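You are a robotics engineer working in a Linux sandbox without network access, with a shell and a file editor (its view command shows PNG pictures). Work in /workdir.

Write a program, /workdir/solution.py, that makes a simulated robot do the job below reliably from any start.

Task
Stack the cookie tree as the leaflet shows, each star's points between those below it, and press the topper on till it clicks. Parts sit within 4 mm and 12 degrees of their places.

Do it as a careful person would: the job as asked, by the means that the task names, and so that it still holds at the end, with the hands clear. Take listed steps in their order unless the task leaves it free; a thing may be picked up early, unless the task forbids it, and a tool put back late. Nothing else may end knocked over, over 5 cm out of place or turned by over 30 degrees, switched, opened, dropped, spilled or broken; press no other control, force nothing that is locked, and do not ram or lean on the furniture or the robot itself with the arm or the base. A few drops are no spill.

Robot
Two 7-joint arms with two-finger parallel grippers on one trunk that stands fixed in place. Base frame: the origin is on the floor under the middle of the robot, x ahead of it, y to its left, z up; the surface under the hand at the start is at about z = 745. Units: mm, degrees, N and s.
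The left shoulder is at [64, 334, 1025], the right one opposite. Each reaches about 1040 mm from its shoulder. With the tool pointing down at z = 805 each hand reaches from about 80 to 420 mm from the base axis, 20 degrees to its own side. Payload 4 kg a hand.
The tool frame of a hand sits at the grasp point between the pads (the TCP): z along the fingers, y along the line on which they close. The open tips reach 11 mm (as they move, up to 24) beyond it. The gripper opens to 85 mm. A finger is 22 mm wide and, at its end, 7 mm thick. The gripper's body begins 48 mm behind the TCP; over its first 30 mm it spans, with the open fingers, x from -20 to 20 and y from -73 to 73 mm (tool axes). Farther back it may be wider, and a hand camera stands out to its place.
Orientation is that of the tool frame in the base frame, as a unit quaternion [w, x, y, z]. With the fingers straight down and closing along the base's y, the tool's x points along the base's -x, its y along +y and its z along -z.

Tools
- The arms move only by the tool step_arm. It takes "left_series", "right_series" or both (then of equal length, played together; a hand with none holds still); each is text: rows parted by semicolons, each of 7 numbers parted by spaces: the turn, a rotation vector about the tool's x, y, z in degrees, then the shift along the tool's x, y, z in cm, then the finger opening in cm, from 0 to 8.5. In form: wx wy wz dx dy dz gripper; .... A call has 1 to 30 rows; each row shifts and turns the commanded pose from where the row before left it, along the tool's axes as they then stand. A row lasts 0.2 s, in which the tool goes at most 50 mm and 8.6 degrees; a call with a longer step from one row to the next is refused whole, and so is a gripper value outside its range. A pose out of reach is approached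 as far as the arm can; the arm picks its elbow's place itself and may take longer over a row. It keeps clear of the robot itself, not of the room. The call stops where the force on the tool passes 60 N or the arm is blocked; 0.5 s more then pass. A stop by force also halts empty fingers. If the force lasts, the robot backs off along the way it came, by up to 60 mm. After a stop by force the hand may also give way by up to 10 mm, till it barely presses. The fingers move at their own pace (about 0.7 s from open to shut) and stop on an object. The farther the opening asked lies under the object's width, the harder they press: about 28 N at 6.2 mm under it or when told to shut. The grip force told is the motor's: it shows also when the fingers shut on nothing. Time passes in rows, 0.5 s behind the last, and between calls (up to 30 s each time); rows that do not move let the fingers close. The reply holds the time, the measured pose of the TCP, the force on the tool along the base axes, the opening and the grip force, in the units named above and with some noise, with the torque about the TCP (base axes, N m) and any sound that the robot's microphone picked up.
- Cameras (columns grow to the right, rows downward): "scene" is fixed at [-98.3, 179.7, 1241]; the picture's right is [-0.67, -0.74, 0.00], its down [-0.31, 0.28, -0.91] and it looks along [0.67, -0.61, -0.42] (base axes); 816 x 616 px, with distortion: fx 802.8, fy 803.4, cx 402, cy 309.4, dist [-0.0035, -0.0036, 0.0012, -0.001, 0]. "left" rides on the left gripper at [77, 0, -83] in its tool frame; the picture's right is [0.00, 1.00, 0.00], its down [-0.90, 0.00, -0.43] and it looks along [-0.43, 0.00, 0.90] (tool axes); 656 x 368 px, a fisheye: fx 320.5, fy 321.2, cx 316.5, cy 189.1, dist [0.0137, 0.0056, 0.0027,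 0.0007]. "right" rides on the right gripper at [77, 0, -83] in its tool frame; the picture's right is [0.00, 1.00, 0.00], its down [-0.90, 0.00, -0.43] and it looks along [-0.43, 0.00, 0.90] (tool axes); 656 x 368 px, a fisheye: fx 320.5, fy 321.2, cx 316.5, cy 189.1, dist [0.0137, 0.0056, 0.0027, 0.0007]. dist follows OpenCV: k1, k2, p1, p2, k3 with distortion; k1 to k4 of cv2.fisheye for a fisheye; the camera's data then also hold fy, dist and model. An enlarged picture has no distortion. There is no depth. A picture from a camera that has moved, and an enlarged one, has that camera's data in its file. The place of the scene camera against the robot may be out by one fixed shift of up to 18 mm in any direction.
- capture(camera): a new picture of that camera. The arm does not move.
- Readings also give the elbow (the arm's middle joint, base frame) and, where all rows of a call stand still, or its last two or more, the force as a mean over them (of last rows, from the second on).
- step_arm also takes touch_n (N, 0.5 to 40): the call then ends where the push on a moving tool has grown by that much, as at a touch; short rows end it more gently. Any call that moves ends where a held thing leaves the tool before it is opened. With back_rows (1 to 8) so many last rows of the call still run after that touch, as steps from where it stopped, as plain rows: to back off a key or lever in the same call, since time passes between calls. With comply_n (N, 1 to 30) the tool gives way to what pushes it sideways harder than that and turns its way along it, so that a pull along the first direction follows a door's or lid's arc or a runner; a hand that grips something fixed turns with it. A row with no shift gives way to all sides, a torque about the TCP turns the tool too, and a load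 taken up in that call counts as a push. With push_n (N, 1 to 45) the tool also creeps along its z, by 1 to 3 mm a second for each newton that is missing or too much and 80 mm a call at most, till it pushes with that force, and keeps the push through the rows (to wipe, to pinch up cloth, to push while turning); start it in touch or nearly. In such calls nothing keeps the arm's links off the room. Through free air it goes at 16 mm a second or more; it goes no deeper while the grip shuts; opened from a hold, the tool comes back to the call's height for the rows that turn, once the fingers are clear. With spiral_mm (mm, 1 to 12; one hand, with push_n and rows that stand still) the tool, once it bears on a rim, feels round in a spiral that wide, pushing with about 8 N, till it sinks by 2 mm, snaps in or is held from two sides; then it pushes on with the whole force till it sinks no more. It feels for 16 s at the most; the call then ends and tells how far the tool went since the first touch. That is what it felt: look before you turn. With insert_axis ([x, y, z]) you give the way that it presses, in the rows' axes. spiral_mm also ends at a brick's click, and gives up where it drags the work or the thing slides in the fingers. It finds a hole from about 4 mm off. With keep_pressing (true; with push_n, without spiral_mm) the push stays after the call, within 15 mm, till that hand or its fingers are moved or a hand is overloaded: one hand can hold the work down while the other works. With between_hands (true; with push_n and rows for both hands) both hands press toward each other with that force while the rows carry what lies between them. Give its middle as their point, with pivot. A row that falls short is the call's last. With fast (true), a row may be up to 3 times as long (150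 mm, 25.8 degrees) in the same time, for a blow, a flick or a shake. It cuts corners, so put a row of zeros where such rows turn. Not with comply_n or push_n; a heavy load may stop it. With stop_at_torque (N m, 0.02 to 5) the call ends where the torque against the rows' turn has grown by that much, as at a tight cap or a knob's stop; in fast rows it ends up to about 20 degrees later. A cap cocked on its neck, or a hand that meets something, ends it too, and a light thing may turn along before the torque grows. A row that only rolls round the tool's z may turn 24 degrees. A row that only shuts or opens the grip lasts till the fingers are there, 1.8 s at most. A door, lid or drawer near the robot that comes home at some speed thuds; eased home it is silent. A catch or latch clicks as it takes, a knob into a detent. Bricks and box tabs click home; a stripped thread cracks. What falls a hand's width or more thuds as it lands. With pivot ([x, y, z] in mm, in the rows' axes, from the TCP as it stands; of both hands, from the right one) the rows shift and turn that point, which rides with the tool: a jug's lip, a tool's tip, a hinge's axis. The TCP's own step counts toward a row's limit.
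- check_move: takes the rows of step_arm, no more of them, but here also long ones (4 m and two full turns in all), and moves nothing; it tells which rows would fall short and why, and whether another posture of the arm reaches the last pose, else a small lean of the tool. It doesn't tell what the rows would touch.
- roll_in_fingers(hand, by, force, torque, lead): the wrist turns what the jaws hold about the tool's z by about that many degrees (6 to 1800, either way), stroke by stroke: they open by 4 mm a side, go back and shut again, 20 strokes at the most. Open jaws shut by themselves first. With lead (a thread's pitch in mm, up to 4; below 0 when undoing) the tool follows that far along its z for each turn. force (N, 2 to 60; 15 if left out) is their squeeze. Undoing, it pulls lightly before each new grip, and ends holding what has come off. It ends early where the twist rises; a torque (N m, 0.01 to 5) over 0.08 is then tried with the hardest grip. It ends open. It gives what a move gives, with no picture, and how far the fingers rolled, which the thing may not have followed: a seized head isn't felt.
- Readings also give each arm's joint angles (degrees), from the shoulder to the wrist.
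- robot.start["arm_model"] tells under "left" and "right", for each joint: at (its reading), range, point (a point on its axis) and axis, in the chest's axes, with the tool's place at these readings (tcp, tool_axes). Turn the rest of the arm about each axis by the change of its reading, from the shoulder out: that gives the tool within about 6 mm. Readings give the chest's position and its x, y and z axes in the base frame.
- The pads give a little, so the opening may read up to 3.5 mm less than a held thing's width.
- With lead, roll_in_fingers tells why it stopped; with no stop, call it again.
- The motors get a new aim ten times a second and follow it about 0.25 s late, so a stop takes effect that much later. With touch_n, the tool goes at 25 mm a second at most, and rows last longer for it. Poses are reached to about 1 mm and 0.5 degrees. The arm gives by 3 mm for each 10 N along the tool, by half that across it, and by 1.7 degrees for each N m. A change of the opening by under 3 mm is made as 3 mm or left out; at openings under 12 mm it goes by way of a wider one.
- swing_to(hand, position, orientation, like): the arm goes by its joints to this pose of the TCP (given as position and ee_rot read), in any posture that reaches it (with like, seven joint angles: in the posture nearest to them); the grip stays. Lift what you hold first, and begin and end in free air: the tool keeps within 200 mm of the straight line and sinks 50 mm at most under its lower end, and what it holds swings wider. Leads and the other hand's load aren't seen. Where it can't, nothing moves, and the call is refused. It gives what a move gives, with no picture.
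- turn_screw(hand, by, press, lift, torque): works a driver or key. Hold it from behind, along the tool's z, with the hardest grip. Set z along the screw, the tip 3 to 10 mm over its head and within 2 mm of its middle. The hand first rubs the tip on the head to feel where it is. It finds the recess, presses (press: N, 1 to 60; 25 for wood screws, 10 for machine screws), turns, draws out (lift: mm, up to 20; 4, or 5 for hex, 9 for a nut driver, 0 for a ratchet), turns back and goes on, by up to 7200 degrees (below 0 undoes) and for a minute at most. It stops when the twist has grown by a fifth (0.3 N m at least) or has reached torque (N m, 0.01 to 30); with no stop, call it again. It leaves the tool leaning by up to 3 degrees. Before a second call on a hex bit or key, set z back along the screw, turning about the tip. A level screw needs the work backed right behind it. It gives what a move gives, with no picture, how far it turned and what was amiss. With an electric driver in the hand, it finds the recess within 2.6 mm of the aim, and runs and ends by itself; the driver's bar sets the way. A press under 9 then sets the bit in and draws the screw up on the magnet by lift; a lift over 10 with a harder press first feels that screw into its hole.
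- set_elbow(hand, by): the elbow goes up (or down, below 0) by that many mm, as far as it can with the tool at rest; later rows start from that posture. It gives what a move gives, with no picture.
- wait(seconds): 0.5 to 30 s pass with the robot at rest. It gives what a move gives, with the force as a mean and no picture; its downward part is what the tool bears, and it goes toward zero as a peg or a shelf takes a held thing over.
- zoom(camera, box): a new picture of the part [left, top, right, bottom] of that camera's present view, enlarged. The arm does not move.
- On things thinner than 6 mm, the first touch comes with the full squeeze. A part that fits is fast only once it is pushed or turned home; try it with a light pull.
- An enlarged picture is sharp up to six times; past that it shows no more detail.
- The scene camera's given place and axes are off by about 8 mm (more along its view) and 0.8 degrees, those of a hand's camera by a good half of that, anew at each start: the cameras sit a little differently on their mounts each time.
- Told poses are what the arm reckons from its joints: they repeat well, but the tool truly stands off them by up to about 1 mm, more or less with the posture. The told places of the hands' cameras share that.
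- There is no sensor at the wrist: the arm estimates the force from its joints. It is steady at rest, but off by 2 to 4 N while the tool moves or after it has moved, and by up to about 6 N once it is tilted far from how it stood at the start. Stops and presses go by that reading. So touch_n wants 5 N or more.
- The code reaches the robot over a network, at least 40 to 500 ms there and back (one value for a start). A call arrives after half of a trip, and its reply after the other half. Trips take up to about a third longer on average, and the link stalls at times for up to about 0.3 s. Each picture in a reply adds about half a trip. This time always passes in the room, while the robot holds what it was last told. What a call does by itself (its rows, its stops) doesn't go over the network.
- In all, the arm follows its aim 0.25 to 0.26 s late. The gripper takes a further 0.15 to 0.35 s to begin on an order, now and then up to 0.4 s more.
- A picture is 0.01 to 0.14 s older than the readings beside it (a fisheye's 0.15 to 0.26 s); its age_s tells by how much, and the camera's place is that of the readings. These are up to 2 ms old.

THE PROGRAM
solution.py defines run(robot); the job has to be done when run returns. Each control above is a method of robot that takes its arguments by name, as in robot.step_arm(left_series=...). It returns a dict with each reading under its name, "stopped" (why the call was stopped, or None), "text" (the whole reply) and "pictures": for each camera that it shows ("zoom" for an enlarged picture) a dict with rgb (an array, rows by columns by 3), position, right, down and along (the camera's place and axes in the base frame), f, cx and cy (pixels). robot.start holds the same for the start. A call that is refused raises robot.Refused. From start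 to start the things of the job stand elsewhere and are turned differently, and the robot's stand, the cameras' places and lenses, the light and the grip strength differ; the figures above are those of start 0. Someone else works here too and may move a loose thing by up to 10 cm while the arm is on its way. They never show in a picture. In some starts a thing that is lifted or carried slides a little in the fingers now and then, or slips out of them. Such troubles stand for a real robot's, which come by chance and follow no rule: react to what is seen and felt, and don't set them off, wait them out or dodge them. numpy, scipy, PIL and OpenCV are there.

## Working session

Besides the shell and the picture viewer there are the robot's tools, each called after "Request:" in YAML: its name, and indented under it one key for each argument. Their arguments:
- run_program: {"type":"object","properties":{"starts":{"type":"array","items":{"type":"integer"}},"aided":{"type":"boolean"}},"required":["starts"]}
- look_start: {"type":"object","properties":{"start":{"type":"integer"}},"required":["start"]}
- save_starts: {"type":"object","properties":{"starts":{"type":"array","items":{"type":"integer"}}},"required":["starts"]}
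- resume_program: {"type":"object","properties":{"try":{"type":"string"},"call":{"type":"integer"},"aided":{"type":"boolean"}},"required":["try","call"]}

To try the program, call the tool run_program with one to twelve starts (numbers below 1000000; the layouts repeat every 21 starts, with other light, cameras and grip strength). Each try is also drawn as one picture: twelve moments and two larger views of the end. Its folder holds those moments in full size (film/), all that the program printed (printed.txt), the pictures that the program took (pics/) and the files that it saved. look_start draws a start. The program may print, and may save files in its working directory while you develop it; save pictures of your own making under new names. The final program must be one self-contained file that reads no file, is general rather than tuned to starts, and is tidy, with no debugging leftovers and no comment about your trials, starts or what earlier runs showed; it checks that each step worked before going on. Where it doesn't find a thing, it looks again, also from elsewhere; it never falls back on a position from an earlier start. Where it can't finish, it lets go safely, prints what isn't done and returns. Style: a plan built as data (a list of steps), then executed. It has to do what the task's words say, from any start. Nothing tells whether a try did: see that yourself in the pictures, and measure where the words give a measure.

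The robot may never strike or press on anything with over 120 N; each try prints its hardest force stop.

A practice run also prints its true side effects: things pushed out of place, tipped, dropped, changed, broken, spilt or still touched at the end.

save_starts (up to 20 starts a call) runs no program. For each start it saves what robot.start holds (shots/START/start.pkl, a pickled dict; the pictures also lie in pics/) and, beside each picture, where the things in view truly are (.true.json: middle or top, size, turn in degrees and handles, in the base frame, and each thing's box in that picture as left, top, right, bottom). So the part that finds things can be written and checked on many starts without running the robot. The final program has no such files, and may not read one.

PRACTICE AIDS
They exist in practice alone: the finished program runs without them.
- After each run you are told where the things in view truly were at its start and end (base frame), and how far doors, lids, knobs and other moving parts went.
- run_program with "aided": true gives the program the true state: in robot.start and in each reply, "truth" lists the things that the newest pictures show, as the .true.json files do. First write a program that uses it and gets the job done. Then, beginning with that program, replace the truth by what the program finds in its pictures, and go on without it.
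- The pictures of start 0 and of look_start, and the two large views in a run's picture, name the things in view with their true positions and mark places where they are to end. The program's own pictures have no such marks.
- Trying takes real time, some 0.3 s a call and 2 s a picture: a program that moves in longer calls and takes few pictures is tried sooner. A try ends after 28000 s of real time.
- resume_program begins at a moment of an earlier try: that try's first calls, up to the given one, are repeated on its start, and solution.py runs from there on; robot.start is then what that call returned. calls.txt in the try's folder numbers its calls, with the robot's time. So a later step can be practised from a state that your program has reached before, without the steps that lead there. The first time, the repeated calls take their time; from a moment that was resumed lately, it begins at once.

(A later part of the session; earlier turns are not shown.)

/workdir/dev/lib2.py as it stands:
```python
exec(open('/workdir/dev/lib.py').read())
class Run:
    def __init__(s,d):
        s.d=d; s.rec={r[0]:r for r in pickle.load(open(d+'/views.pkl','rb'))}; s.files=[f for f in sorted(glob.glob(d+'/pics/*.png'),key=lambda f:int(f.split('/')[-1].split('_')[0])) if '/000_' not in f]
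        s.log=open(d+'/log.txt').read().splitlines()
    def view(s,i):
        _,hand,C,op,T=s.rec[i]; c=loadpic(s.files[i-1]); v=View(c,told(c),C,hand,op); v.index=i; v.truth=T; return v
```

```bash
cd /workdir && cat src/e_arm.py src/d_detect.py; cat build.sh; cat dev/sub.py
```

```text
# ---------------------------------------------------------------- the arm and its camera

SHOULDER = np.array([60., -335., 1025.])
UPPER_ARM, FOREARM, WRIST_TO_TCP = 420., 314., 309.5
MOST_STRAIN = 1.25
USUAL_JOINTS = [-20, 5, 0, 95, 0, 80, -110]

Posture = namedtuple('Posture', 'span bearing bend roll')


class Trouble(Exception):
    """Something did not go as it should; the step may be tried again."""


def posture(hand):
    """How the right arm, with its elbow up, stands to bring the hand to this pose."""
    wrist = placed(hand, UP * -WRIST_TO_TCP) - SHOULDER
    span, along = length(wrist), unit(wrist)
    cosine = min(1, (UPPER_ARM ** 2 + span ** 2 - FOREARM ** 2) / (2 * UPPER_ARM * span))
    elbow = UPPER_ARM * (cosine * along + np.sqrt(1 - cosine ** 2) * unit(UP - along * along[2]))
    forearm = unit(wrist - elbow) @ hand[:3, :3]
    return Posture(span, bearing(wrist), np.degrees(np.arccos(forearm[2])), bearing(forearm))


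def strain(hand):
    """0 for an easy pose of the right arm; from 1 on a joint is too near its limit."""
    span, _, bend, roll = posture(hand)
    return max(0, (span - 665) / 52, (330 - span) / 65, (bend - 95) / 17, (28 - bend) / 18, (abs(roll) - 140) / 28)


def lifted(hand, height):
    """The hand raised to the height, or as far toward it as the arm gets without stretching."""
    wrist = placed(hand, UP * -WRIST_TO_TCP) - SHOULDER
    return raised(hand, min(height, hand[2, 3] - wrist[2] + np.sqrt(max(0, 700 ** 2 - wrist[:2] @ wrist[:2]))))


def swing_between(start, goal):
    """The turn about the vertical from one pose to the other that keeps the wrist off its end stop."""
    before, after = posture(start), posture(goal)
    expected = after.roll - before.roll + after.bearing - before.bearing
    return expected + wrap(yaw_of(goal) - yaw_of(start) - expected)


def way(start, goal, swing=0, stride=40, twist=8):
    """Poses along the straight line to the goal, turning about the vertical by `swing` and for the rest."""
    rest = turn_vector((turn(UP * swing) @ start[:3, :3]).T @ goal[:3, :3])
    count = int(max(apart(start, goal) / stride, (abs(swing) + length(rest)) / twist)) + 1
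    return [pose(start[:3, 3] + share * (goal - start)[:3, 3], turn(UP * swing * share) @ start[:3, :3] @ turn(rest * share))
            for share in np.arange(1, count + 1) / count]


def eased(hand):
    """The pose with the fingers straight down, drawn in to where the wrist can turn freely."""
    out = (hand[:3, 3] - SHOULDER) * [1, 1, 0]
    return pose(hand[:3, 3] - unit(out) * max(0, length(out) - 480), pointing(yaw_of(hand), 0))


def through(knots, stride, twist):
    return knots[:1] + [step for leg in zip(knots, knots[1:]) for step in way(*leg, swing_between(*leg), stride, twist)]


class Arm:
    """One arm, moved through poses. `hand` is where it is, `aim` where it was last sent."""

    def __init__(self, robot, side):
        self.robot, self.side = robot, side
        self.sounds = ''
        self.read(robot.start)
        self.aim, self.grip = self.hand, WIDE_OPEN

    def read(self, reply):
        axes = Rotation.from_quat(np.roll(reply[f'{self.side}_ee_rot'], -1)).as_matrix()
        self.hand = pose(reply[f'{self.side}_position'], axes)
        self.opening, self.joints = reply[f'{self.side}_opening'], reply[f'{self.side}_joint angles']
        self.sounds += str(reply.get('heard') or '')

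    @property
    def turned_over(self):
        """Whether the upper arm has passed through the upright into its mirrored posture, which reaches less."""
        return self.joints[1] < -10 and abs(self.joints[2]) > 90

    def turn_back(self):
        """Swings into the usual posture, with the hand staying where it is."""
        rotation = np.roll(Rotation.from_matrix(self.aim[:3, :3]).as_quat(), 1)
        self.read(self.robot.swing_to(hand=self.side, position=self.aim[:3, 3].tolist(), orientation=rotation.tolist(),
                                      like=USUAL_JOINTS))
        self.aim = self.hand

    def series(self, poses):
        steps = [inverse(before) @ after for before, after in zip([self.aim, *poses], poses)]
        rows = [(*turn_vector(step[:3, :3]), *step[:3, 3] / 10, self.grip / 10) for step in steps]
        return {f'{self.side}_series': '; '.join(' '.join(f'{value:.4f}' for value in row) for row in rows)}

    def follow(self, poses, **options):
        """Runs through the poses, and tells why if it did not get to their end."""
        for first in range(0, len(poses), 30):
            batch = poses[first:first + 30]
            reply = self.robot.step_arm(**self.series(batch), **options)
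            self.read(reply)
            if reply['stopped'] or apart(self.hand, batch[-1]) > 7:
                self.aim = self.hand
                return reply['stopped'] or 'the arm fell short'
            self.aim = blend(batch[-1], self.hand, .25)
        return None

    def move(self, *poses, **options):
        stopped = self.follow([*poses, poses[-1]], **options)
        if stopped:
            raise Trouble(stopped)

    def glide(self, goal, stride=25):
        self.move(*way(self.aim, goal, stride=stride, twist=5))

    def feel(self, goal, force=8, stride=10):
        """Goes to the goal slowly, and tells whether a touch ended the move early."""
        return bool(self.follow(way(self.aim, goal, stride=stride, twist=2) + [goal], touch_n=force))

    def home_in(self, goal):
        """A short move whose remaining error the next move makes up for in full."""
        self.glide(goal, stride=4)
        self.aim = self.hand

        self.grip = min(opening, WIDE_OPEN)
        self.follow([self.aim])

    def press(self, force):
        """Pushes along the fingers with the force, and eases off again."""
        for push in (force, 5):
            self.follow([self.aim] * 6, push_n=push)
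        self.aim = self.hand

    def reaches(self, poses):
        thinned = poses[::-1][::len(poses) // 12 + 1][::-1]
        return 'fall short' not in self.robot.check_move(**self.series(thinned))['text']


class Camera:
    """The camera on an arm's hand; `correction` takes its told pose to its true one."""

    def __init__(self, arm):
        self.arm, self.picture = arm, arm.robot.start['pictures'][arm.side]
        self.told_mount, self.count = inverse(arm.hand) @ self.told(self.picture), 0
        self.correction = np.eye(4)

    @staticmethod
    def told(picture):
        axes = np.column_stack([picture[name] for name in ('right', 'down', 'along')])
        return pose(picture['position'], Rotation.from_matrix(axes).as_matrix())

    @property
    def mount(self):
        return self.told_mount @ self.correction

    @property
    def eye(self):
        return self.mount[:3, 3]

    def view(self, picture):
        told = self.told(picture)
        self.count += 1
        self.told_mount = blend(self.told_mount, inverse(self.arm.hand) @ told, 1 / self.count)
        return View(picture, told, self.correction, told @ inverse(self.told_mount), self.arm.opening)

    def capture(self):
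        return self.view(self.arm.robot.capture(camera=self.arm.side)['pictures'][self.arm.side])

    def zoom(self, points, margin):
        """An enlarged picture of the points and of `margin` mm around them."""
        lens, middle = Lens(self.picture, self.arm.hand @ self.mount), np.mean(points, 0)
        pixels = lens.project(points)
        half = max(55, np.ptp(pixels, axis=0).max() / 2 + margin * lens.pixels_per_mm(middle))
        half = np.minimum(half, lens.size / 2)
        centre = np.clip((pixels.min(0) + pixels.max(0)) / 2, half, lens.size - half)
        box = [int(value) for value in (*(centre - half), *(centre + half))]
        return self.view(self.arm.robot.zoom(camera=self.arm.side, box=box)['pictures']['zoom'])

    def facing(self, point, axes, distance):
        """The hand's pose, in these axes, that has the point in the middle of the picture."""
        return pose(point - axes @ placed(self.mount, UP * distance), axes)


# ---------------------------------------------------------------- finding things in wide pictures

WORK_AREA = np.array([[290., -1080.], [930., 120.]])
TABLE_MIDDLE = np.array([540., -480., TABLE])


def in_work_area(points):
    return np.all((points[..., :2] > WORK_AREA[0]) & (points[..., :2] < WORK_AREA[1]), axis=-1)


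def table_grid(cell, height):
    xs, ys = (np.arange(low, high, cell) for low, high in WORK_AREA.T)
    return grid(xs, ys, [height]).reshape(len(xs), len(ys), 3)


def scan(shape, axes, spots, views):
    """Tries the shape in each of the axes at each spot, and gives the pose that most edges agree with."""
    fits = []
    for attitude in axes:
        points, tangents = spots[:, None] + shape.points @ attitude.T, shape.tangents @ attitude.T
        votes, seen = 0, 0
        for view in views:
            pixels, normals = view.outline(points, tangents)
            field, inside = sample(view.directions('colour', 2), pixels), view.frames(pixels)
            votes += ((field[..., 0] * (normals ** 2).real + field[..., 1] * (normals ** 2).imag) * inside).sum(1)
            seen += inside.sum(1)
        scores = votes / (seen + len(tangents))
        fits.append(Fit(pose(spots[scores.argmax()], attitude), scores.max()))
    return best(fits)


def nearest_views(views, point, count=3):
    def worth(view):
        return view.shows(point + circle(70, 0, 12)).mean() * unit(view.eye - point)[2]
    return [view for view in sorted(views, key=worth)[-count:] if worth(view) > .15] or views


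def find_stand(views, tree_tip=None):
    """The pose of the dowel's tip. A stand with parts on it is sought near where it was, and by its rim alone."""
    spots = grid(np.arange(340, 850, 6), np.arange(-950, 50, 6), [TIP_HEIGHT])
    if tree_tip is not None:
        spots = spots[length(spots - tree_tip, axis=1) < 130]
    rough = scan(STAND, [np.eye(3)], spots, views).frame
    views = nearest_views(views, rough[:3, 3] - UP * 100)
    fit = refine(STAND, rough, views, [9, 9, 0, 0, 0, 0], reaches=(6, 4, 3))
    if tree_tip is None:
        fit = refine(Dowel(DOWEL_LENGTH), fit.frame, views, [3, 3, 1, 0, 0, 0], reaches=(3, 2, 1))
    return fit


def find_leaflet(views):
    """The pose of the middle of the leaflet's lower edge."""
    axes = [turn(UP * yaw) @ turn(Y * LEAFLET_LEAN) for yaw in range(-9, 10, 3)]
    rough = scan(LEAFLET, axes, grid(np.arange(680, 920, 6), np.arange(-760, -140, 8), [TABLE + 2]), views).frame
    views = nearest_views(views, rough[:3, 3])
    return refine(LEAFLET, rough, views, [9, 9, 1, 0, 2, 3], reaches=(10, 6, 4, 2))


def find_boards(views):
    """The poses of the two boards: the largest patches that are browner than the table."""
    cell = 4
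    points = table_grid(cell, TABLE + 2 * BOARD_HALF[2])
    weights = np.array([view.shows(points) * unit(view.eye - points)[..., 2] ** 10 + 1e-9 for view in views])
    colours = np.array([sample(view.colour, view.project(points)) for view in views])
    brown = (np.log((colours[..., 1] + 5) / (colours[..., 2] + 5)) * weights).sum(0) / weights.sum(0)
    wood = np.clip((brown - np.percentile(brown, 40) - .1) / .15, 0, 1).astype(np.float32)
    offsets = grid(*[np.arange(-55, 56) * cell] * 2, [0])
    boards = []
    for _ in range(2):
        fits = []
        for yaw in range(0, 90, 3):
            out = abs(offsets @ turn(UP * yaw)).max(1).reshape(111, 111) - BOARD_HALF[:2].mean()
            scores = cv2.filter2D(wood, -1, (out < 0) - 1. * ((out > 0) & (out < 20)), borderType=cv2.BORDER_CONSTANT)
            spot = points[np.unravel_index(scores.argmax(), scores.shape)]
            fits.append(Fit(upright(spot - UP * BOARD_HALF[2], yaw), scores.max()))
        rough = best(fits).frame
        near = nearest_views(views, rough[:3, 3], 4)
        boards.append(best(refine(BOARD, rough @ upright((0, 0, 0), yaw), near, [9, 9, .3, 0, 0, 4],
                                  reaches=(7, 5, 3, 2)) for yaw in (0, 90)))
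        wood[abs(placed(inverse(rough), points)).max(2) < BOARD_HALF[0] + 5] = 0
    return boards


def distinct(spots, gap):
    """The places of the spots (score, place), the highest score first, without those near a better one."""
    kept = []
    for _, point in sorted(spots, key=lambda spot: -spot[0]):
        if all(length(point - other) > gap for other in kept):
            kept.append(point)
    return kept


def blobs(view, mask, height, smallest):
    """Area in square mm and place, at the given height, of each patch of the mask."""
    count, _, stats, middles = cv2.connectedComponentsWithStats(mask.astype(np.uint8))
    for index in range(1, count):
        if stats[index, cv2.CC_STAT_AREA] < 30 or unit(view.ray(middles[index]))[2] > -.5:
            continue
        point, right, down = (view.at_height(middles[index] + step, height) for step in ([0, 0], [1, 0], [0, 1]))
        area = stats[index, cv2.CC_STAT_AREA] * length(np.cross(right - point, down - point))
        if area > smallest and in_work_area(point):
            yield area, point


def green_spots(views, known, radius):
    masks = [(view.green[..., 0] > 0) & view.clear_of(known) for view in views]
    return distinct([spot for view, mask in zip(views, masks) for spot in blobs(view, mask, TABLE + 27, 250)], .7 * radius)


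def gold_spots(views, known, radius):
    masks = [(view.gold > .95) & view.clear_of(known) for view in views]
    return distinct([spot for view, mask in zip(views, masks) for spot in blobs(view, mask, TABLE + 30, 120)], 1.2 * radius)


def odd_spots(views, known, radius):
    """Places with sharp edges in all directions that the known solids do not account for."""
    def blurred(image, spread=4):
        return cv2.GaussianBlur(image.astype(np.float32), (0, 0), spread)

    cell = 3
    points, votes, weights = table_grid(cell, TABLE + 11), 0, .05
    for view in views:
        (slope, noise), clear, pixels = view.gradient('colour'), view.clear_of(known), view.project(points)
        faint = (3 * noise) ** 2 + (.08 * blurred(view.colour).mean(2)) ** 2
        field = clear * (slope ** 2).sum(2) / ((abs(slope) ** 2).sum(2) + faint)
        oddness = blurred(abs(field)) - np.hypot(blurred(field.real), blurred(field.imag))
        weight = sample(blurred(clear) ** 2, pixels) * view.frames(pixels) * unit(view.eye - points)[..., 2] ** 2
        votes, weights = votes + weight * sample(oddness, pixels), weights + weight
    scores = blurred(votes / weights, radius / 2 / cell)
    peaks = (scores == cv2.dilate(scores, np.ones((7, 7)))) & (scores > .05) & (length(points - TABLE_MIDDLE, axis=2) < 600)
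    return distinct(zip(scores[peaks], points[peaks]), 1.6 * radius)


def plain_side_shows(kind, frame, views):
    """Whether a view looks onto the underside of a star in this pose, and finds it not green."""
    view = min(views, key=lambda view: unit(placed(inverse(frame), view.eye))[2])
    face = view.project(placed(frame, circle(.35 * kind.radius, 0, 12)))
    return unit(placed(inverse(frame), view.eye))[2] < -GRAZING and np.median(sample(view.green, face[None])) < 0


def identify(kinds, ground, views):
    """The part of one of the kinds that the views show near this point of the ground, however it lies."""
    for fallen in (False, True):
        found = []
        for kind in kinds:
            guesses = [shifted(way, ground) for way in (kind.falls if fallen else kind.rests)]
            shapes = [kind.seen_as(guess, *[view.eye for view in views]) for guess in guesses]
            for shape in set(shapes):
                own = [guess for guess, other in zip(guesses, shapes) if other is shape]
                found += [(fit, kind, shape) for fit in candidates(shape, own, views, 22 + fallen * kind.radius / 4)
                          if fit.support > CLEAR_SIGHT and TABLE - 7 < Part(kind, fit.frame).bottom < ground[2] + 25
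                          and (shape is kind.shape or plain_side_shows(kind, fit.frame, views))]
        if found:
            fit, kind, shape = max(found, key=lambda option: option[0].support)
            return Part(kind, settled(shape, fit, views).frame)
    return None


#!/bin/sh
cd /workdir; if [ "$1" = final ]; then cat src/*.py > solution.py; else cat src/*.py dev/hooks.py > solution.py; fi
python3 -c "import solution" && wc -l solution.py
def sub(path, old, new, count=1):
    s=open(path).read()
    assert s.count(old)>=1, (path, old)
    if count==1: assert s.count(old)==1, (path, old, s.count(old))
    open(path,'w').write(s.replace(old,new))
def between(path, a, b, new):
    s=open(path).read(); i=s.index(a); j=s.index(b,i) if b else len(s)
    open(path,'w').write(s[:i]+new+s[j:])
A,B,C,D,E,F,G=[f'/workdir/src/{n}.py' for n in 'a_geometry b_shapes c_vision d_detect e_arm f_scene g_job'.split()]
H='/workdir/dev/hooks.py'
```

```bash
cd /workdir && cat dev/hooks.py; cat dev/t62.py; cat dev/t63.py
```

```text
# ======== dev hooks
import sys, os, time, pickle, traceback
np.set_printoptions(precision=1, suppress=True, linewidth=220)
_S = dict(t=0, n=0, pic=0, truth=None, call=0)
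def _log(*a): print(f"[{_S['t']:6.1f} c{_S['call']}]", *a, file=_S['f'], flush=True)
def _fr(f): return None if f is None else f"{f[:3,3]} y{yaw_of(f):.1f} l{lean(f):.1f}"
def _draw(view, shape, frame, tag):
    im = view.colour[..., ::-1].astype(np.uint8).copy()
    if frame is not None:
        for p in visible_outline(shape, frame, view)[1]: cv2.circle(im, tuple(np.round(p * 16).astype(int)), 16, (255, 255, 0), -1, cv2.LINE_AA, 4)
    cv2.putText(im, tag, (4, im.shape[0] - 8), 0, .8, (255, 255, 255), 2)
    cv2.imwrite(f'o{view.index:03d}.jpg', im)
class _Robot:
    def __init__(s, r): s.r = r; s.start = r.start; s.Refused = r.Refused
    def __getattr__(s, name):
        def call(**k):
            r = getattr(s.r, name)(**k); _S['call'] += 1
            _S['t'] = r.get('time_s', _S['t']); _S['truth'] = r.get('truth') or _S['truth']
            if name == 'check_move':
                if 'short' in r['text']: _log('  check_move', r['text'][:300])
            elif 'right_position' in r:
                o = {a: b for a, b in k.items() if 'series' not in a}
                _log('   .', name, sum(v.count(';') + 1 for a, v in k.items() if 'series' in a), o or '', r['right_position'], 'F', r['right_wrist_force'], 'op', r['right_opening'], r['right_grip_force'], 'q', [round(q) for q in r['right_joint angles']], r.get('heard') or '', 'STOP ' + r['stopped'] if r['stopped'] else '')
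            return r
        return call
def _wrap(owner, name, after=None, before=None):
    f = globals()[name] if owner is None else getattr(owner, name)
    def g(*a, **k):
        if before: before(*a, **k)
        r = f(*a, **k)
        if after: after(r, *a, **k)
        return r
    if owner is None: globals()[name] = g
    else: setattr(owner, name, g)
def _true(frame, name=''):
    T = [t for t in _S['truth'] or [] if name in t['name'] and 'board' not in t['name']]
    if not T or frame is None: return ''
    t = min(T, key=lambda t: length(frame[:3, 3] - t['centre'])); return f"| {t['name'][:9]} {t['centre']} y{t['yaw']} t{t['tilt']}"
def _side(r, j, seat):
    rb = j.arm.robot; P = rb.start['pictures']['scene']; px = Lens(P, Camera.told(P)).project(j.scene.tip - UP * 10)
    p = rb.zoom(camera='scene', box=[int(px[0] - 85), int(px[1] - 64), int(px[0] + 85), int(px[1] + 64)]); _S['pic'] += 1
    _S['side'].append((_S['pic'], KINDS.index(j.hold.kind), j.arm.hand @ j.hold.frame, j.hold.stretch, j.scene.tip, j.arm.hand, j.scene.stacked_height))
class _Abort(Exception): pass
def _count(s, m):
    _S['n'] += 1
    if _S['n'] > _S.get('max', 6) or os.path.exists('/workdir/STOP'): raise _Abort()
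def _view(v, cam, pic):
    _S['pic'] += 1; v.index = _S['pic']; _S['views'].append((v.index, v.hand, cam.correction, cam.arm.opening, _S['truth']))
def _refine(fit, shape, guess, views, *a, **k):
    for v in views:
        if fit.support >= getattr(v, 'bestsup', (0, None))[0] - .1 or v.bestsup[1] != [w.index for w in views]:
            v.bestsup = fit.support, [w.index for w in views]; _S['pend'][v.index] = (v, shape, fit)
    _S['last'] = fit; _S.setdefault('fits', []).append(fit)
    if len(_S['fits']) == 1: _S['guess0'] = guess
def _flush():
    for i, (v, shape, fit) in _S['pend'].items(): _draw(v, shape, fit.frame @ deformation(fit.stretch), f'{i} {fit.support:.2f}')
    _S['pend'] = {}
_wrap(Camera, 'view', _view); _wrap(None, 'refine', _refine); _wrap(Arm, 'follow', before=lambda *a, **k: _flush())
_wrap(None, 'candidates', lambda r, sh, g, views, *a, **k: _log('  locate', type(sh).__name__, [v.index for v in views], [round(float(f.support), 2) for f in r], _fr(best(r).frame)))
_wrap(None, 'calibrate', lambda r, *a: _log('calibration', None if r is None else (r[:3, 3], turn_vector(r[:3, :3]))))
_wrap(None, 'find_stand', lambda r, *a: _log('stand', f'{r.support:.2f}', _fr(r.frame)))
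_wrap(None, 'find_leaflet', lambda r, *a: _log('leaflet', f'{r.support:.2f}', _fr(r.frame)))
_wrap(None, 'find_boards', lambda r, *a: _log('boards', [(round(float(b.support), 2), _fr(b.frame)) for b in r]))
_wrap(None, 'grasps', lambda r, sc, kind, *a: _log('grasps', kind.name, len(r), r and (_fr(r[0][2]), 'hand', _fr(r[0][2] @ r[0][3].hand), 'grip', [g is r[0][3] for g in kind.grips].index(True), 'cost', round(float(r[0][0]), 1))))
_wrap(None, 'shoves', lambda r, sc, part: _log('SHOVES', part.kind.name, len(r), r and (_fr(r[0][1]), r[0][2], r[0][0])))
_wrap(Job, 'inspect', lambda r, j, p, kinds: _log('inspect', p, r and (r.kind.name, _fr(r.frame)), r and _true(r.frame)))
_wrap(Job, 'follow_up', lambda r, j, kind, fr, views, reach: _log('follow_up', [v.index for v in views], f"{_S['last'].support:.2f}", _fr(r), 'moved', (r - fr)[:3, 3], _true(r)))
def _hold(w, j):
    d = j.hold.frame @ inverse(_S['held'])
    f0 = _S['fits'][0]; _log('hold', _S['pic'], [round(float(f.support), 2) for f in _S['fits']], 'local', (f0.frame - _S['guess0'])[:3, 3] @ turn(UP * yaw_of(j.arm.hand)), *(['CHANGE', (j.hold.frame - _S['held'])[:3, 3], turn_vector(d[:3, :3])] if j.hold.frame is not _S['held'] else []), 'tip', w[:3, 3] - j.scene.tip, f'y{yaw_of(w):.1f} l{lean(w):.1f}', _true(w))
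_wrap(Job, 'check_hold', _hold, lambda j: _S.update(held=j.hold.frame, fits=[]))
_wrap(Job, 'gauge', lambda r, j, f: _log('gauge', _S['pic'], f"{_S['last'].support:.2f}", np.array(_S['last'].stretch), (_S['last'].frame - f)[:3, 3], 'vs plan', (j.hold.frame - inverse(j.hold.grip.hand))[:3, 3]))
_wrap(Arm, 'home_in', lambda r, a, g: _log('  home_in', placed(a.hand, [-25, 0, 40]) - placed(g, [-25, 0, 40])))
_wrap(Job, 'set_down', before=lambda j: _log('SET DOWN'))
_wrap(Job, 'sight_dowel', lambda r, j, h: _log('dowel', r[0], 'was', j.scene.tip, 'hand', _fr(h), _true(pose(j.scene.tip), 'marble')))
_wrap(Job, 'confirm_seated', lambda r, j, kind, yaw: _log('SEATED', kind.name, _S['pic'], f"{_S['last'].support:.2f}", (_S['last'].frame - j.scene.tree[-1].frame)[:3, 3], f"dyaw {wrap(yaw_of(_S['last'].frame) - yaw):.1f}", _true(_S['last'].frame)))
_wrap(None, 'carry_out', before=lambda j, s, t: _log('=====', s.what, f"(real {time.time() - _S['t0']:.0f})"))
_wrap(Trouble, '__init__', before=lambda s, m: _log('TROUBLE', m, 'pic', _S['pic'], 'last fit', _S.get('last') and (round(float(_S['last'].support), 2), _fr(_S['last'].frame))))
_wrap(Trouble, '__init__', after=lambda r, s, m: _count(s, m))
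KINDS = STARS + [MINT, TOPPER]
def _save(j, step, t):
    sc = j.scene; P = lambda L: [(KINDS.index(p.kind), p.frame) for p in L]
    pickle.dump(dict(what=step.what, tip=sc.tip, leaflet=sc.leaflet, boards=sc.boards, risers=sc.risers, loose=P(sc.loose), tree=P(sc.tree), corr=j.camera.correction, tm=j.camera.told_mount, count=j.camera.count, aim=j.arm.aim, grip=j.arm.grip, surveys=j.surveys), open(f"state{_S['call']:03d}.pkl", 'wb'))
def _load(robot, f):
    d = pickle.load(open(f, 'rb')); j = Job.__new__(Job)
    j.left = j.arm = Arm(robot, 'right'); j.camera = Camera.__new__(Camera); j.scene = sc = Scene(); j.hold = j.overview = None; j.clicked = False; j.tried = []; j.blanks = {}; j.surveys = d['surveys']
    c = j.camera; c.arm, c.correction, c.told_mount, c.count = j.arm, d['corr'], d['tm'], d['count']; c.picture = robot.capture(camera='right')['pictures']['right']; _S['pic'] += 1
    j.arm.aim, j.arm.grip = d['aim'], d['grip']; P = lambda L: [Part(KINDS[k], f) for k, f in L]
    sc.tip, sc.leaflet, sc.boards, sc.risers, sc.loose, sc.tree = d['tip'], d['leaflet'], d['boards'], d['risers'], P(d['loose']), P(d['tree'])
    return j, [s.what for s in PLAN].index(d['what'])
_wrap(None, 'carry_out', before=_save)
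def _stress(robot):
    global TRIES
    cfg = eval(open('/workdir/STRESS').read()); n = 0
    while True:
        try: os.mkdir(f"/tmp/stress_{cfg['id']}_{n}"); break
        except FileExistsError: n += 1
    mode = cfg['modes'][n % len(cfg['modes'])]; rng = np.random.default_rng([cfg['id'], n]); _S.update(max=99, limit=cfg['limit']); _log('STRESS', n, mode)
    quota = [0] * 12 + [5] if mode == 'topper' else [int(rng.random() < (cfg['mint'] if k is MINT else cfg['star'])) for k in STACK]
    plain = Job.travel
    def travel(j, goal):
        level = len(j.scene.tree)
        if j.hold and sys._getframe(1).f_code.co_name == 'pair_of_views' and quota[level]:
            quota[level] -= 1; up, across, _ = j.route(goal); P = up + across; k = int(rng.integers(2, len(P) - 2))
            j.arm.move(*P[:k]); j.arm.grip = min(85, j.hold.grip.width + 15); j.arm.follow(P[k:k + 4]); raise Trouble(f'INJECTED DROP {j.hold.kind.name} at {P[k][:3, 3]}')
        plain(j, goal)
    Job.travel = travel
    if mode == 'late': quota[:] = [0] * 12 + [cfg['topper']]; TRIES = 25
    if mode == 'flip':
        def flip(j):
            for k in range(2):
                for p, az in (((573, -90, 1040), 35), ((363, -101, 1020), 50), ((300, -843, 959), 100 * k), ((611, -127, 1041), 35)):
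                    j.travel(pose(p, pointing(az, 0)))
            raise _Abort()
        PLAN[1:] = [Step('survey', Job.survey), Step('flip', flip)]
    if mode == 'topper':
        def fake(j):
            for k in STACK[:12]: j.scene.tree.append(Part(k, j.scene.seat(k, j.scene.seat_yaws(k)[0])))
        PLAN[3:15] = [Step('fake tree', fake)]; TRIES = 25
_wrap(Arm, 'follow', before=lambda *a, **k: time.time() - _S['t0'] > _S.get('limit', 1e9) and (_ for _ in ()).throw(_Abort()))
_run = run
def run(robot):
    _S.update(f=open('log.txt', 'w'), t0=time.time(), views=[], pend={}, side=[])
    if robot.start.get('time_s', 1) > 0 or 'left_position' not in robot.start:
        st = dict(robot.wait(seconds=.5)); st['pictures'] = {c: robot.capture(camera=c)['pictures'][c] for c in ('right', 'left', 'scene')}; robot.start = st
    if os.path.exists('/workdir/STRESS'): _stress(robot)
    try: _run(_Robot(robot))
    except _Abort: _log('ABORT')
    except Exception: _log(traceback.format_exc()); raise
    finally: _flush(); pickle.dump(_S['views'], open('views.pkl', 'wb')); pickle.dump(_S['side'], open('side.pkl', 'wb'))
exec(open('/workdir/dev/lib2.py').read())
KINDS=STARS+[MINT,TOPPER]
def scene_of(d):
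    st=[pickle.load(open(f,'rb')) for f in sorted(glob.glob(d+'/state*.pkl'))]; s=[s for s in st if 'part 13' in s['what']][0]
    sc=Scene(); P=lambda L:[Part(KINDS[k],f) for k,f in L]
    sc.tip,sc.leaflet,sc.boards,sc.risers,sc.tree=s['tip'],s['leaflet'],s['boards'],s['risers'],P(s['tree']); return sc
C=sorted(pickle.load(open('/tmp/tops0.pkl','rb'))+pickle.load(open('/tmp/tops1.pkl','rb')),key=lambda c:(c[0],c[1]))
if __name__=='__main__':
  n=0; t0=time.time()
  for d,ids,g,t,f in C:
    sc=scene_of(d); sc.add(Part(TOPPER,f)); Gs=grasps(sc,TOPPER,MOUNT0[:3,3],[]); n+=bool(Gs)
    print(d[-3:],ids,t['centre'],t['tilt'],'stand %.0f'%length((np.array(t['centre'])-sc.tip)[:2]),len(Gs),[([x is g[3] for x in TOPPER.grips].index(True),g[3].width,round(180-lean(g[2]@g[3].hand)),round(g[0])) for g in Gs[:3]], '' if Gs else len(shoves(sc,sc.loose[0])))
  print(n,len(C),time.time()-t0)
exec(open('/workdir/dev/t62.py').read().split("if __name__")[0])
ims=[]
for d,ids,g,t,f in C:
    sc=scene_of(d); sc.add(Part(TOPPER,f)); part=sc.loose[0]
    if grasps(sc,TOPPER,MOUNT0[:3,3],[]): continue
    rel=sc.relief(0); H=np.clip((rel.heights-745)*5+40,0,255).astype(np.uint8); c=rel.cells(part.middle[None])[0]
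    im=cv2.resize(H[c[1]-100:c[1]+100,c[0]-100:c[0]+100][::-1],(300,300)); cv2.putText(im,f'{d[-3:]} {ids[0]}',(4,16),0,.5,255,1); ims.append(im)
    pl=Planner(sc,without=part); r2=pl.reliefs[2]; rows=[]
    for T in TOPPER.turns:
        for k,gr in enumerate(TOPPER.grips):
            h=f@T@gr.hand; h=shifted(h,part.frame[:3,3]-f[:3,3])
            if h[2,2]>-.3: continue
            P=placed(h,hand_points(gr.width,gr.width+FINGER_GAP)); gap=P[:,2]-r2.under(P); i=gap.argmin()
            rows.append((round(gap[i],1),k,gr.width,round(180-lean(h)),round(max(strain(h),strain(lifted(shifted(h,UP*80),SAFE_HEIGHT+50))),2),round(float(r2.under(P)[i]))))
    print(d[-3:],ids,[tuple(map(float,r)) for r in sorted(rows,reverse=True)[:5]])
while len(ims)%6: ims.append(ims[0]*0)
cv2.imwrite('/tmp/s.png',np.vstack([np.hstack(ims[k:k+6]) for k in range(0,len(ims),6)]))
```

```bash
cd /workdir && cat src/c_vision.py
```

```text
# ---------------------------------------------------------------- pictures and model fitting

NEAR, FAR = (2, 1.2, .7, .5), (3, 2, 1.2, .7, .5)
VIEW_SLACK, EDGE_BIAS = .5, 1 / 2500
CLEAR_SIGHT, FAIR_SIGHT = .6, .45

Edges = namedtuple('Edges', 'view points pixels normals weights scale')
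Fit = namedtuple('Fit', 'frame support stretch', defaults=[(0, 0, 0)])


def sample(image, pixels):
    pixels = np.nan_to_num(pixels).clip(-1e4, 1e4).astype(np.float32)
    return cv2.remap(image, pixels[..., 0], pixels[..., 1], cv2.INTER_LINEAR, borderMode=cv2.BORDER_REPLICATE)


class Lens:
    """Projects points into a picture taken from the pose `camera`."""

    def __init__(self, picture, camera):
        self.camera = camera
        self.focal = np.array([picture['f'], picture.get('fy', picture['f'])])
        self.middle = np.array([picture['cx'], picture['cy']])
        self.size = np.array(picture['rgb'].shape[1::-1])
        self.bend = [*picture['dist'][::-1], 1] if picture.get('model') == 'fisheye' else None

    @property
    def eye(self):
        return self.camera[:3, 3]

    def project(self, points):
        local = (points - self.eye) @ self.camera[:3, :3]
        if self.bend is None:
            return local[..., :2] / np.maximum(local[..., 2:], 1) * self.focal + self.middle
        aside = length(local[..., :2], axis=-1, keepdims=True) + 1e-9
        angle = np.arctan2(aside, local[..., 2:])
        return local[..., :2] / aside * angle * np.polyval(self.bend, angle ** 2) * self.focal + self.middle

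    def ray(self, pixel):
        flat = (pixel - self.middle) / self.focal
        if self.bend is not None:
            angle = bent = length(flat) + 1e-9
            for _ in range(5):
                angle = bent / np.polyval(self.bend, angle ** 2)
            flat = flat / bent * np.tan(angle)
        return self.camera[:3, :3] @ np.append(flat, 1)

    def at_height(self, pixel, height):
        ray = self.ray(pixel)
        return self.eye + ray * (height - self.eye[2]) / ray[2]

    def pixels_per_mm(self, point):
        return length(np.diff(self.project(np.array([point, point + self.camera[:3, 0]])), axis=0))

    def frames(self, pixels, margin=3):
        return np.all((pixels > margin) & (pixels < self.size - 1 - margin), axis=-1)


class View(Lens):
    """A picture of the hand camera. The fingers, and any further blinds (frame, half size), block its sight."""

    def __init__(self, picture, told, correction, hand, opening):
        super().__init__(picture, told @ correction)
        self.told, self.hand = told, hand
        self.blinds = [(hand @ pose(middle), half + .2) for middle, half in finger_blocks(opening)]
        self.colour = picture['rgb'].astype(np.float32)
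        self.fields = {}

    @cached_property
    def green(self):
        red, green, blue = cv2.split(cv2.GaussianBlur(self.colour, (0, 0), .5))
        return (300 * (green - red) / (red + green + blue + 30))[..., None]

    @cached_property
    def gold(self):
        _, green, blue = cv2.split(cv2.GaussianBlur(self.colour, (0, 0), 1))
        yellow = np.log((green + 8) / (blue + 8))
        return yellow - np.median(yellow)

    def shows(self, points):
        seen = self.frames(self.project(points))
        for frame, half in self.blinds:
            eye = placed(inverse(frame), self.eye)
            way = placed(inverse(frame), points) - eye + 1e-9
            low, high = (-half - eye) / way, (half - eye) / way
            enters, leaves = np.minimum(low, high).max(-1), np.maximum(low, high).min(-1)
            seen &= ~((enters < leaves) & (enters < 1) & (leaves > 0))
        return seen

    def clear_of(self, solids):
        """The mask of the pixels that show neither the solids nor the fingers."""
        mask = np.ones(self.size[::-1], np.uint8)
        for solid in solids + [placed(frame, CORNERS * half) for frame, half in self.blinds]:
            pixels = self.project(solid)
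            if self.frames(pixels, -100).any():
                cv2.fillConvexPoly(mask, cv2.convexHull(pixels.round().astype(np.int32)), 0)
        return cv2.erode(mask, np.ones((7, 7))) > 0

    def gradient(self, channel):
        """Per pixel and colour the gradient as a complex number, and the level of its noise."""
        if channel not in self.fields:
            smooth = cv2.GaussianBlur(getattr(self, channel), (0, 0), .8)
            across, down = (np.atleast_3d(cv2.Sobel(smooth, -1, *order, scale=1 / 8)) for order in ((1, 0), (0, 1)))
            slope = across + 1j * down
            self.fields[channel] = slope, max(.6, float(np.percentile(length(slope, axis=2), 35)))
        return self.fields[channel]

    def directions(self, channel, blur):
        """Edge directions (as doubled angles), near 1 in size on an edge whatever its contrast."""
        key = channel, round(blur, 1)
        if key not in self.fields:
            slope, noise = self.gradient(channel)
            field = (slope ** 2).sum(2) / ((abs(slope) ** 2).sum(2) + (3 * noise) ** 2)
            self.fields[key] = cv2.GaussianBlur(np.dstack([field.real, field.imag]), (0, 0), blur)
        return self.fields[key]

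    def outline(self, points, tangents):
        """Pixels and unit normals of an outline, as complex numbers for the normals."""
        pixels = self.project(points)
        along = unit(self.project(points + .2 * tangents) - pixels)
        return pixels, along[..., 0] * 1j - along[..., 1]


def visible_outline(shape, frame, view):
    own, tangents = shape.outline(placed(inverse(frame), view.eye))
    points = placed(frame, own)
    seen = view.shows(points)
    return own[seen], *view.outline(points[seen], tangents[seen] @ frame[:3, :3].T)


def find_edges(shape, frame, view, reach):
    """For each point of the shape's outline the best edge within `reach` across it."""
    own, pixels, normals = visible_outline(shape, frame, view)
    scale = view.pixels_per_mm(frame[:3, 3])
    normals = np.column_stack([normals.real, normals.imag])
    if not len(own):
        return Edges(view, own, pixels, normals, np.zeros(0), scale)
    reach = max(reach * scale, 2)
    across = np.arange(-np.ceil(reach) - 3, np.ceil(reach) + 3.1, .5)
    line = pixels[:, None] + across[:, None] * normals[:, None]
    along = normals[:, None, ::-1] * [1, -1] * np.clip(.25 * scale, .4, 2)
    image = getattr(view, shape.channel)
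    profile = np.mean([np.atleast_3d(sample(image, line + k * along)) for k in range(-2, 3)], 0)
    slope = 2 * gaussian_filter1d(profile, 1.8, axis=1, order=1, mode='nearest')
    slope = length(slope, axis=2) if shape.channel == 'colour' else np.maximum(slope[..., 0], 0)
    before, here, after = slope[:, :-2], slope[:, 1:-1], slope[:, 2:]
    noise = view.gradient(shape.channel)[1]
    strength = here ** 2 / (here ** 2 + (3 * noise) ** 2)
    across = across[1:-1]
    merit = strength * here ** .5 * np.exp(-(across / reach) ** 2) * (here >= before) * (here > after) * (abs(across) <= reach)
    best = np.arange(len(own)), merit.argmax(1)
    bend = np.minimum(before + after - 2 * here, -1e-6)[best]
    offset = across[best[1]] + np.clip(.25 * (before - after)[best] / bend, -.5, .5)
    return Edges(view, own, pixels + offset[:, None] * normals, normals, strength[best] * (merit[best] > 0), scale)


def misses(edges, frame):
    """How far, in mm, the outline's points lie off the edges found for them."""
    return ((edges.view.project(placed(frame, edges.points)) - edges.pixels) * edges.normals).sum(1) / edges.scale


def solve(errors, found, step, spread, reach):
    """Robust least squares: the step, expected within `spread` of zero, that makes the errors least."""
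    weights = np.concatenate([e.weights / (.4 ** 2 + (2 / e.scale) ** 2) for e in found])
    slack = np.concatenate([np.full(len(e.weights), max(reach / 2, 1 / e.scale)) for e in found])
    error, free = errors(step), np.eye(len(step))[np.flatnonzero(spread)]
    slopes = np.column_stack([(errors(step + .01 * unit_step) - error) * 100 for unit_step in free])
    prior, change = np.diag(1 / np.square(free @ spread)), np.zeros(len(free))
    for _ in range(6):
        weighted = slopes.T * weights / (1 + ((error + slopes @ change) / slack) ** 2) ** 2
        change = -np.linalg.solve(weighted @ slopes + prior, weighted @ error + prior @ free @ step)
    return step + change @ free


def support(edges, frame):
    """The share of the visible outline that lies on an edge."""
    hits = edges.weights * np.exp(-(misses(edges, frame) / max(.35, 1 / edges.scale)) ** 2)
    return hits.sum() / max(len(hits), 30)


def deformation(stretch):
    """A cookie narrowed in its plane along some line (the first two numbers) and grown all round, in per cent."""
    along, askew, grown = stretch
    size = 100 + grown - np.hypot(np.hypot(along, askew), .3) + .3
    return pose(axes=np.array([[size + along, askew, 0], [askew, size - along, 0], 100 * UP]) / 100)


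def refine(shape, guess, views, spread, axes=np.eye(3), reaches=NEAR, stretch=(0, 0, 0), give=(1, 1, 0)):
    """Fits the shape to the edges of the views; `spread` says how far it may shift and turn along the axes.

    The stretch of a soft shape may change by `give`. Blur may move all edges in or out a little,
    and all views but the last may be a little out of place.
    """
    def drawn(step):
        frame = nudged(guess, step[:6], axes) @ deformation(stretch + step[6:9])
        offsets = np.append(step[10:], [0, 0]).reshape(-1, 2)
        return [shifted(frame, view.camera[:3, :2] @ offset) for view, offset in zip(views, offsets)]

    def errors(step):
        return np.concatenate([misses(edges, frame) for edges, frame in zip(found, cycle(drawn(step)))]) + step[9]

    spread = np.hstack([spread, np.multiply(give, shape.soft), EDGE_BIAS * apart(guess, views[-1].camera),
                        np.full(2 * len(views) - 2, VIEW_SLACK)])
    step = np.zeros(len(spread))
    for reach in reaches:
        layers = [shape, *shape.marks] if reach < 2 else [shape]
        found = [find_edges(layer, frame, view, reach) for layer in layers for view, frame in zip(views, drawn(step))]
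        step = solve(errors, found, step, spread, reach).clip(-4 * spread, 4 * spread)
    agreement = np.mean([support(edges, frame) for edges, frame in zip(found, drawn(step))])
    return Fit(nudged(guess, step[:6], axes), agreement, stretch + step[6:9])


def slide(shape, guess, view, reach, level=True):
    """Slides the guess over the picture, at its height or its distance, to where its outline fits best."""
    _, pixels, normals = visible_outline(shape, guess, view)
    if len(pixels) < 20:
        return Fit(guess, 0)
    scale = view.pixels_per_mm(guess[:3, 3])
    blur = max(.7, round(max(.5, reach / 20 - .6) * scale, 0))
    steps = np.arange(0, reach * scale + blur, 1.4 * blur)
    shifts = grid(*[np.concatenate([-steps[:0:-1], steps])] * 2)
    pixels, normals = pixels[::2], normals[::2] ** 2
    spots = pixels + shifts[:, None]
    seen = sample(view.directions(shape.channel, blur), spots) * view.frames(spots)[..., None]
    scores = (seen[..., 0] @ normals.real + seen[..., 1] @ normals.imag) / len(pixels)
    pixel = view.project(guess[:3, 3]) + shifts[scores.argmax()]
    ray = unit(view.ray(pixel))
    position = view.at_height(pixel, guess[2, 3]) if level and ray[2] < -.5 else view.eye + ray * length(guess[:3, 3] - view.eye)
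    return Fit(pose(position, guess[:3, :3]), scores.max())


def best(fits):
    return max(fits, key=lambda fit: fit.support, default=Fit(None, 0))


def crossing(views, fits):
    """Where the lines of sight to the fits meet; where they hardly part, the fits' own depth decides."""
    matrix, sums = np.zeros((3, 3)), np.zeros(3)
    for view, fit in zip(views, fits):
        ray = unit(fit.frame[:3, 3] - view.eye)
        across = np.eye(3) - .998 * np.outer(ray, ray)
        matrix, sums = matrix + across, sums + across @ fit.frame[:3, 3]
    return np.linalg.solve(matrix, sums)


def candidates(shape, guesses, views, reach, tilt=6):
    """Looks for the shape within `reach` of each guess; fits the first and the likeliest to all the views."""
    first, *others = [[slide(shape, guess, view, reach) for view in views] for guess in guesses]
    others.sort(key=lambda fits: -sum(fit.support for fit in fits))
    return [refine(shape, pose(crossing(views, fits), fits[0].frame[:3, :3]), views, [3, 3, 3, tilt, tilt, 6], reaches=FAR)
            for fits in (first, *others[:3 + len(others) // 50])]


def locate(shape, guesses, views, reach, tilt=6):
    return best(candidates(shape, guesses, views, reach, tilt))


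def settled(shape, fit, views):
    """The fit made level, if it is nearly so and the views bear that out."""
    over = pose(axes=turn(X * 180 * (lean(fit.frame) > 90)))
    if lean(fit.frame @ over) > 6:
        return fit
    guess = upright(fit.frame[:3, 3], yaw_of(fit.frame @ over)) @ over
    level = refine(shape, guess, views, [2, 2, 2, 0, 0, 3], stretch=fit.stretch)
    return level if level.support > fit.support - .05 else fit


def calibrate(shape, guess, views):
    """The correction of the camera's told pose that makes all views agree on a star at its height."""
    fits = [locate(shape, [shifted(guess, UP * lift) for lift in (0, -7, 7, -14)], [view], 22) for view in views]
    good = [(fit, view) for fit, view in zip(fits, views) if fit.support > .6]
    found = [find_edges(layer, fit.frame, view, .5) for fit, view in good for layer in (shape, *shape.marks)]
    if len(good) < len(views) - 1:
        return None

    def errors(step):
        for edges in found:
            edges.view.camera = edges.view.told @ nudged(np.eye(4), step[:6])
        return np.concatenate([misses(edges, nudged(guess, step[6:])) for edges in found])

    step = np.zeros(12)
    for reach in (60, 20, 6, 3, 3):
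        step = solve(errors, found, step, [3, 3, 3, .3, .3, .3, 9, 9, 0, 6, 6, 5], reach)
    return nudged(np.eye(4), step[:6]) if np.median(abs(errors(step))) < 1 else None
```

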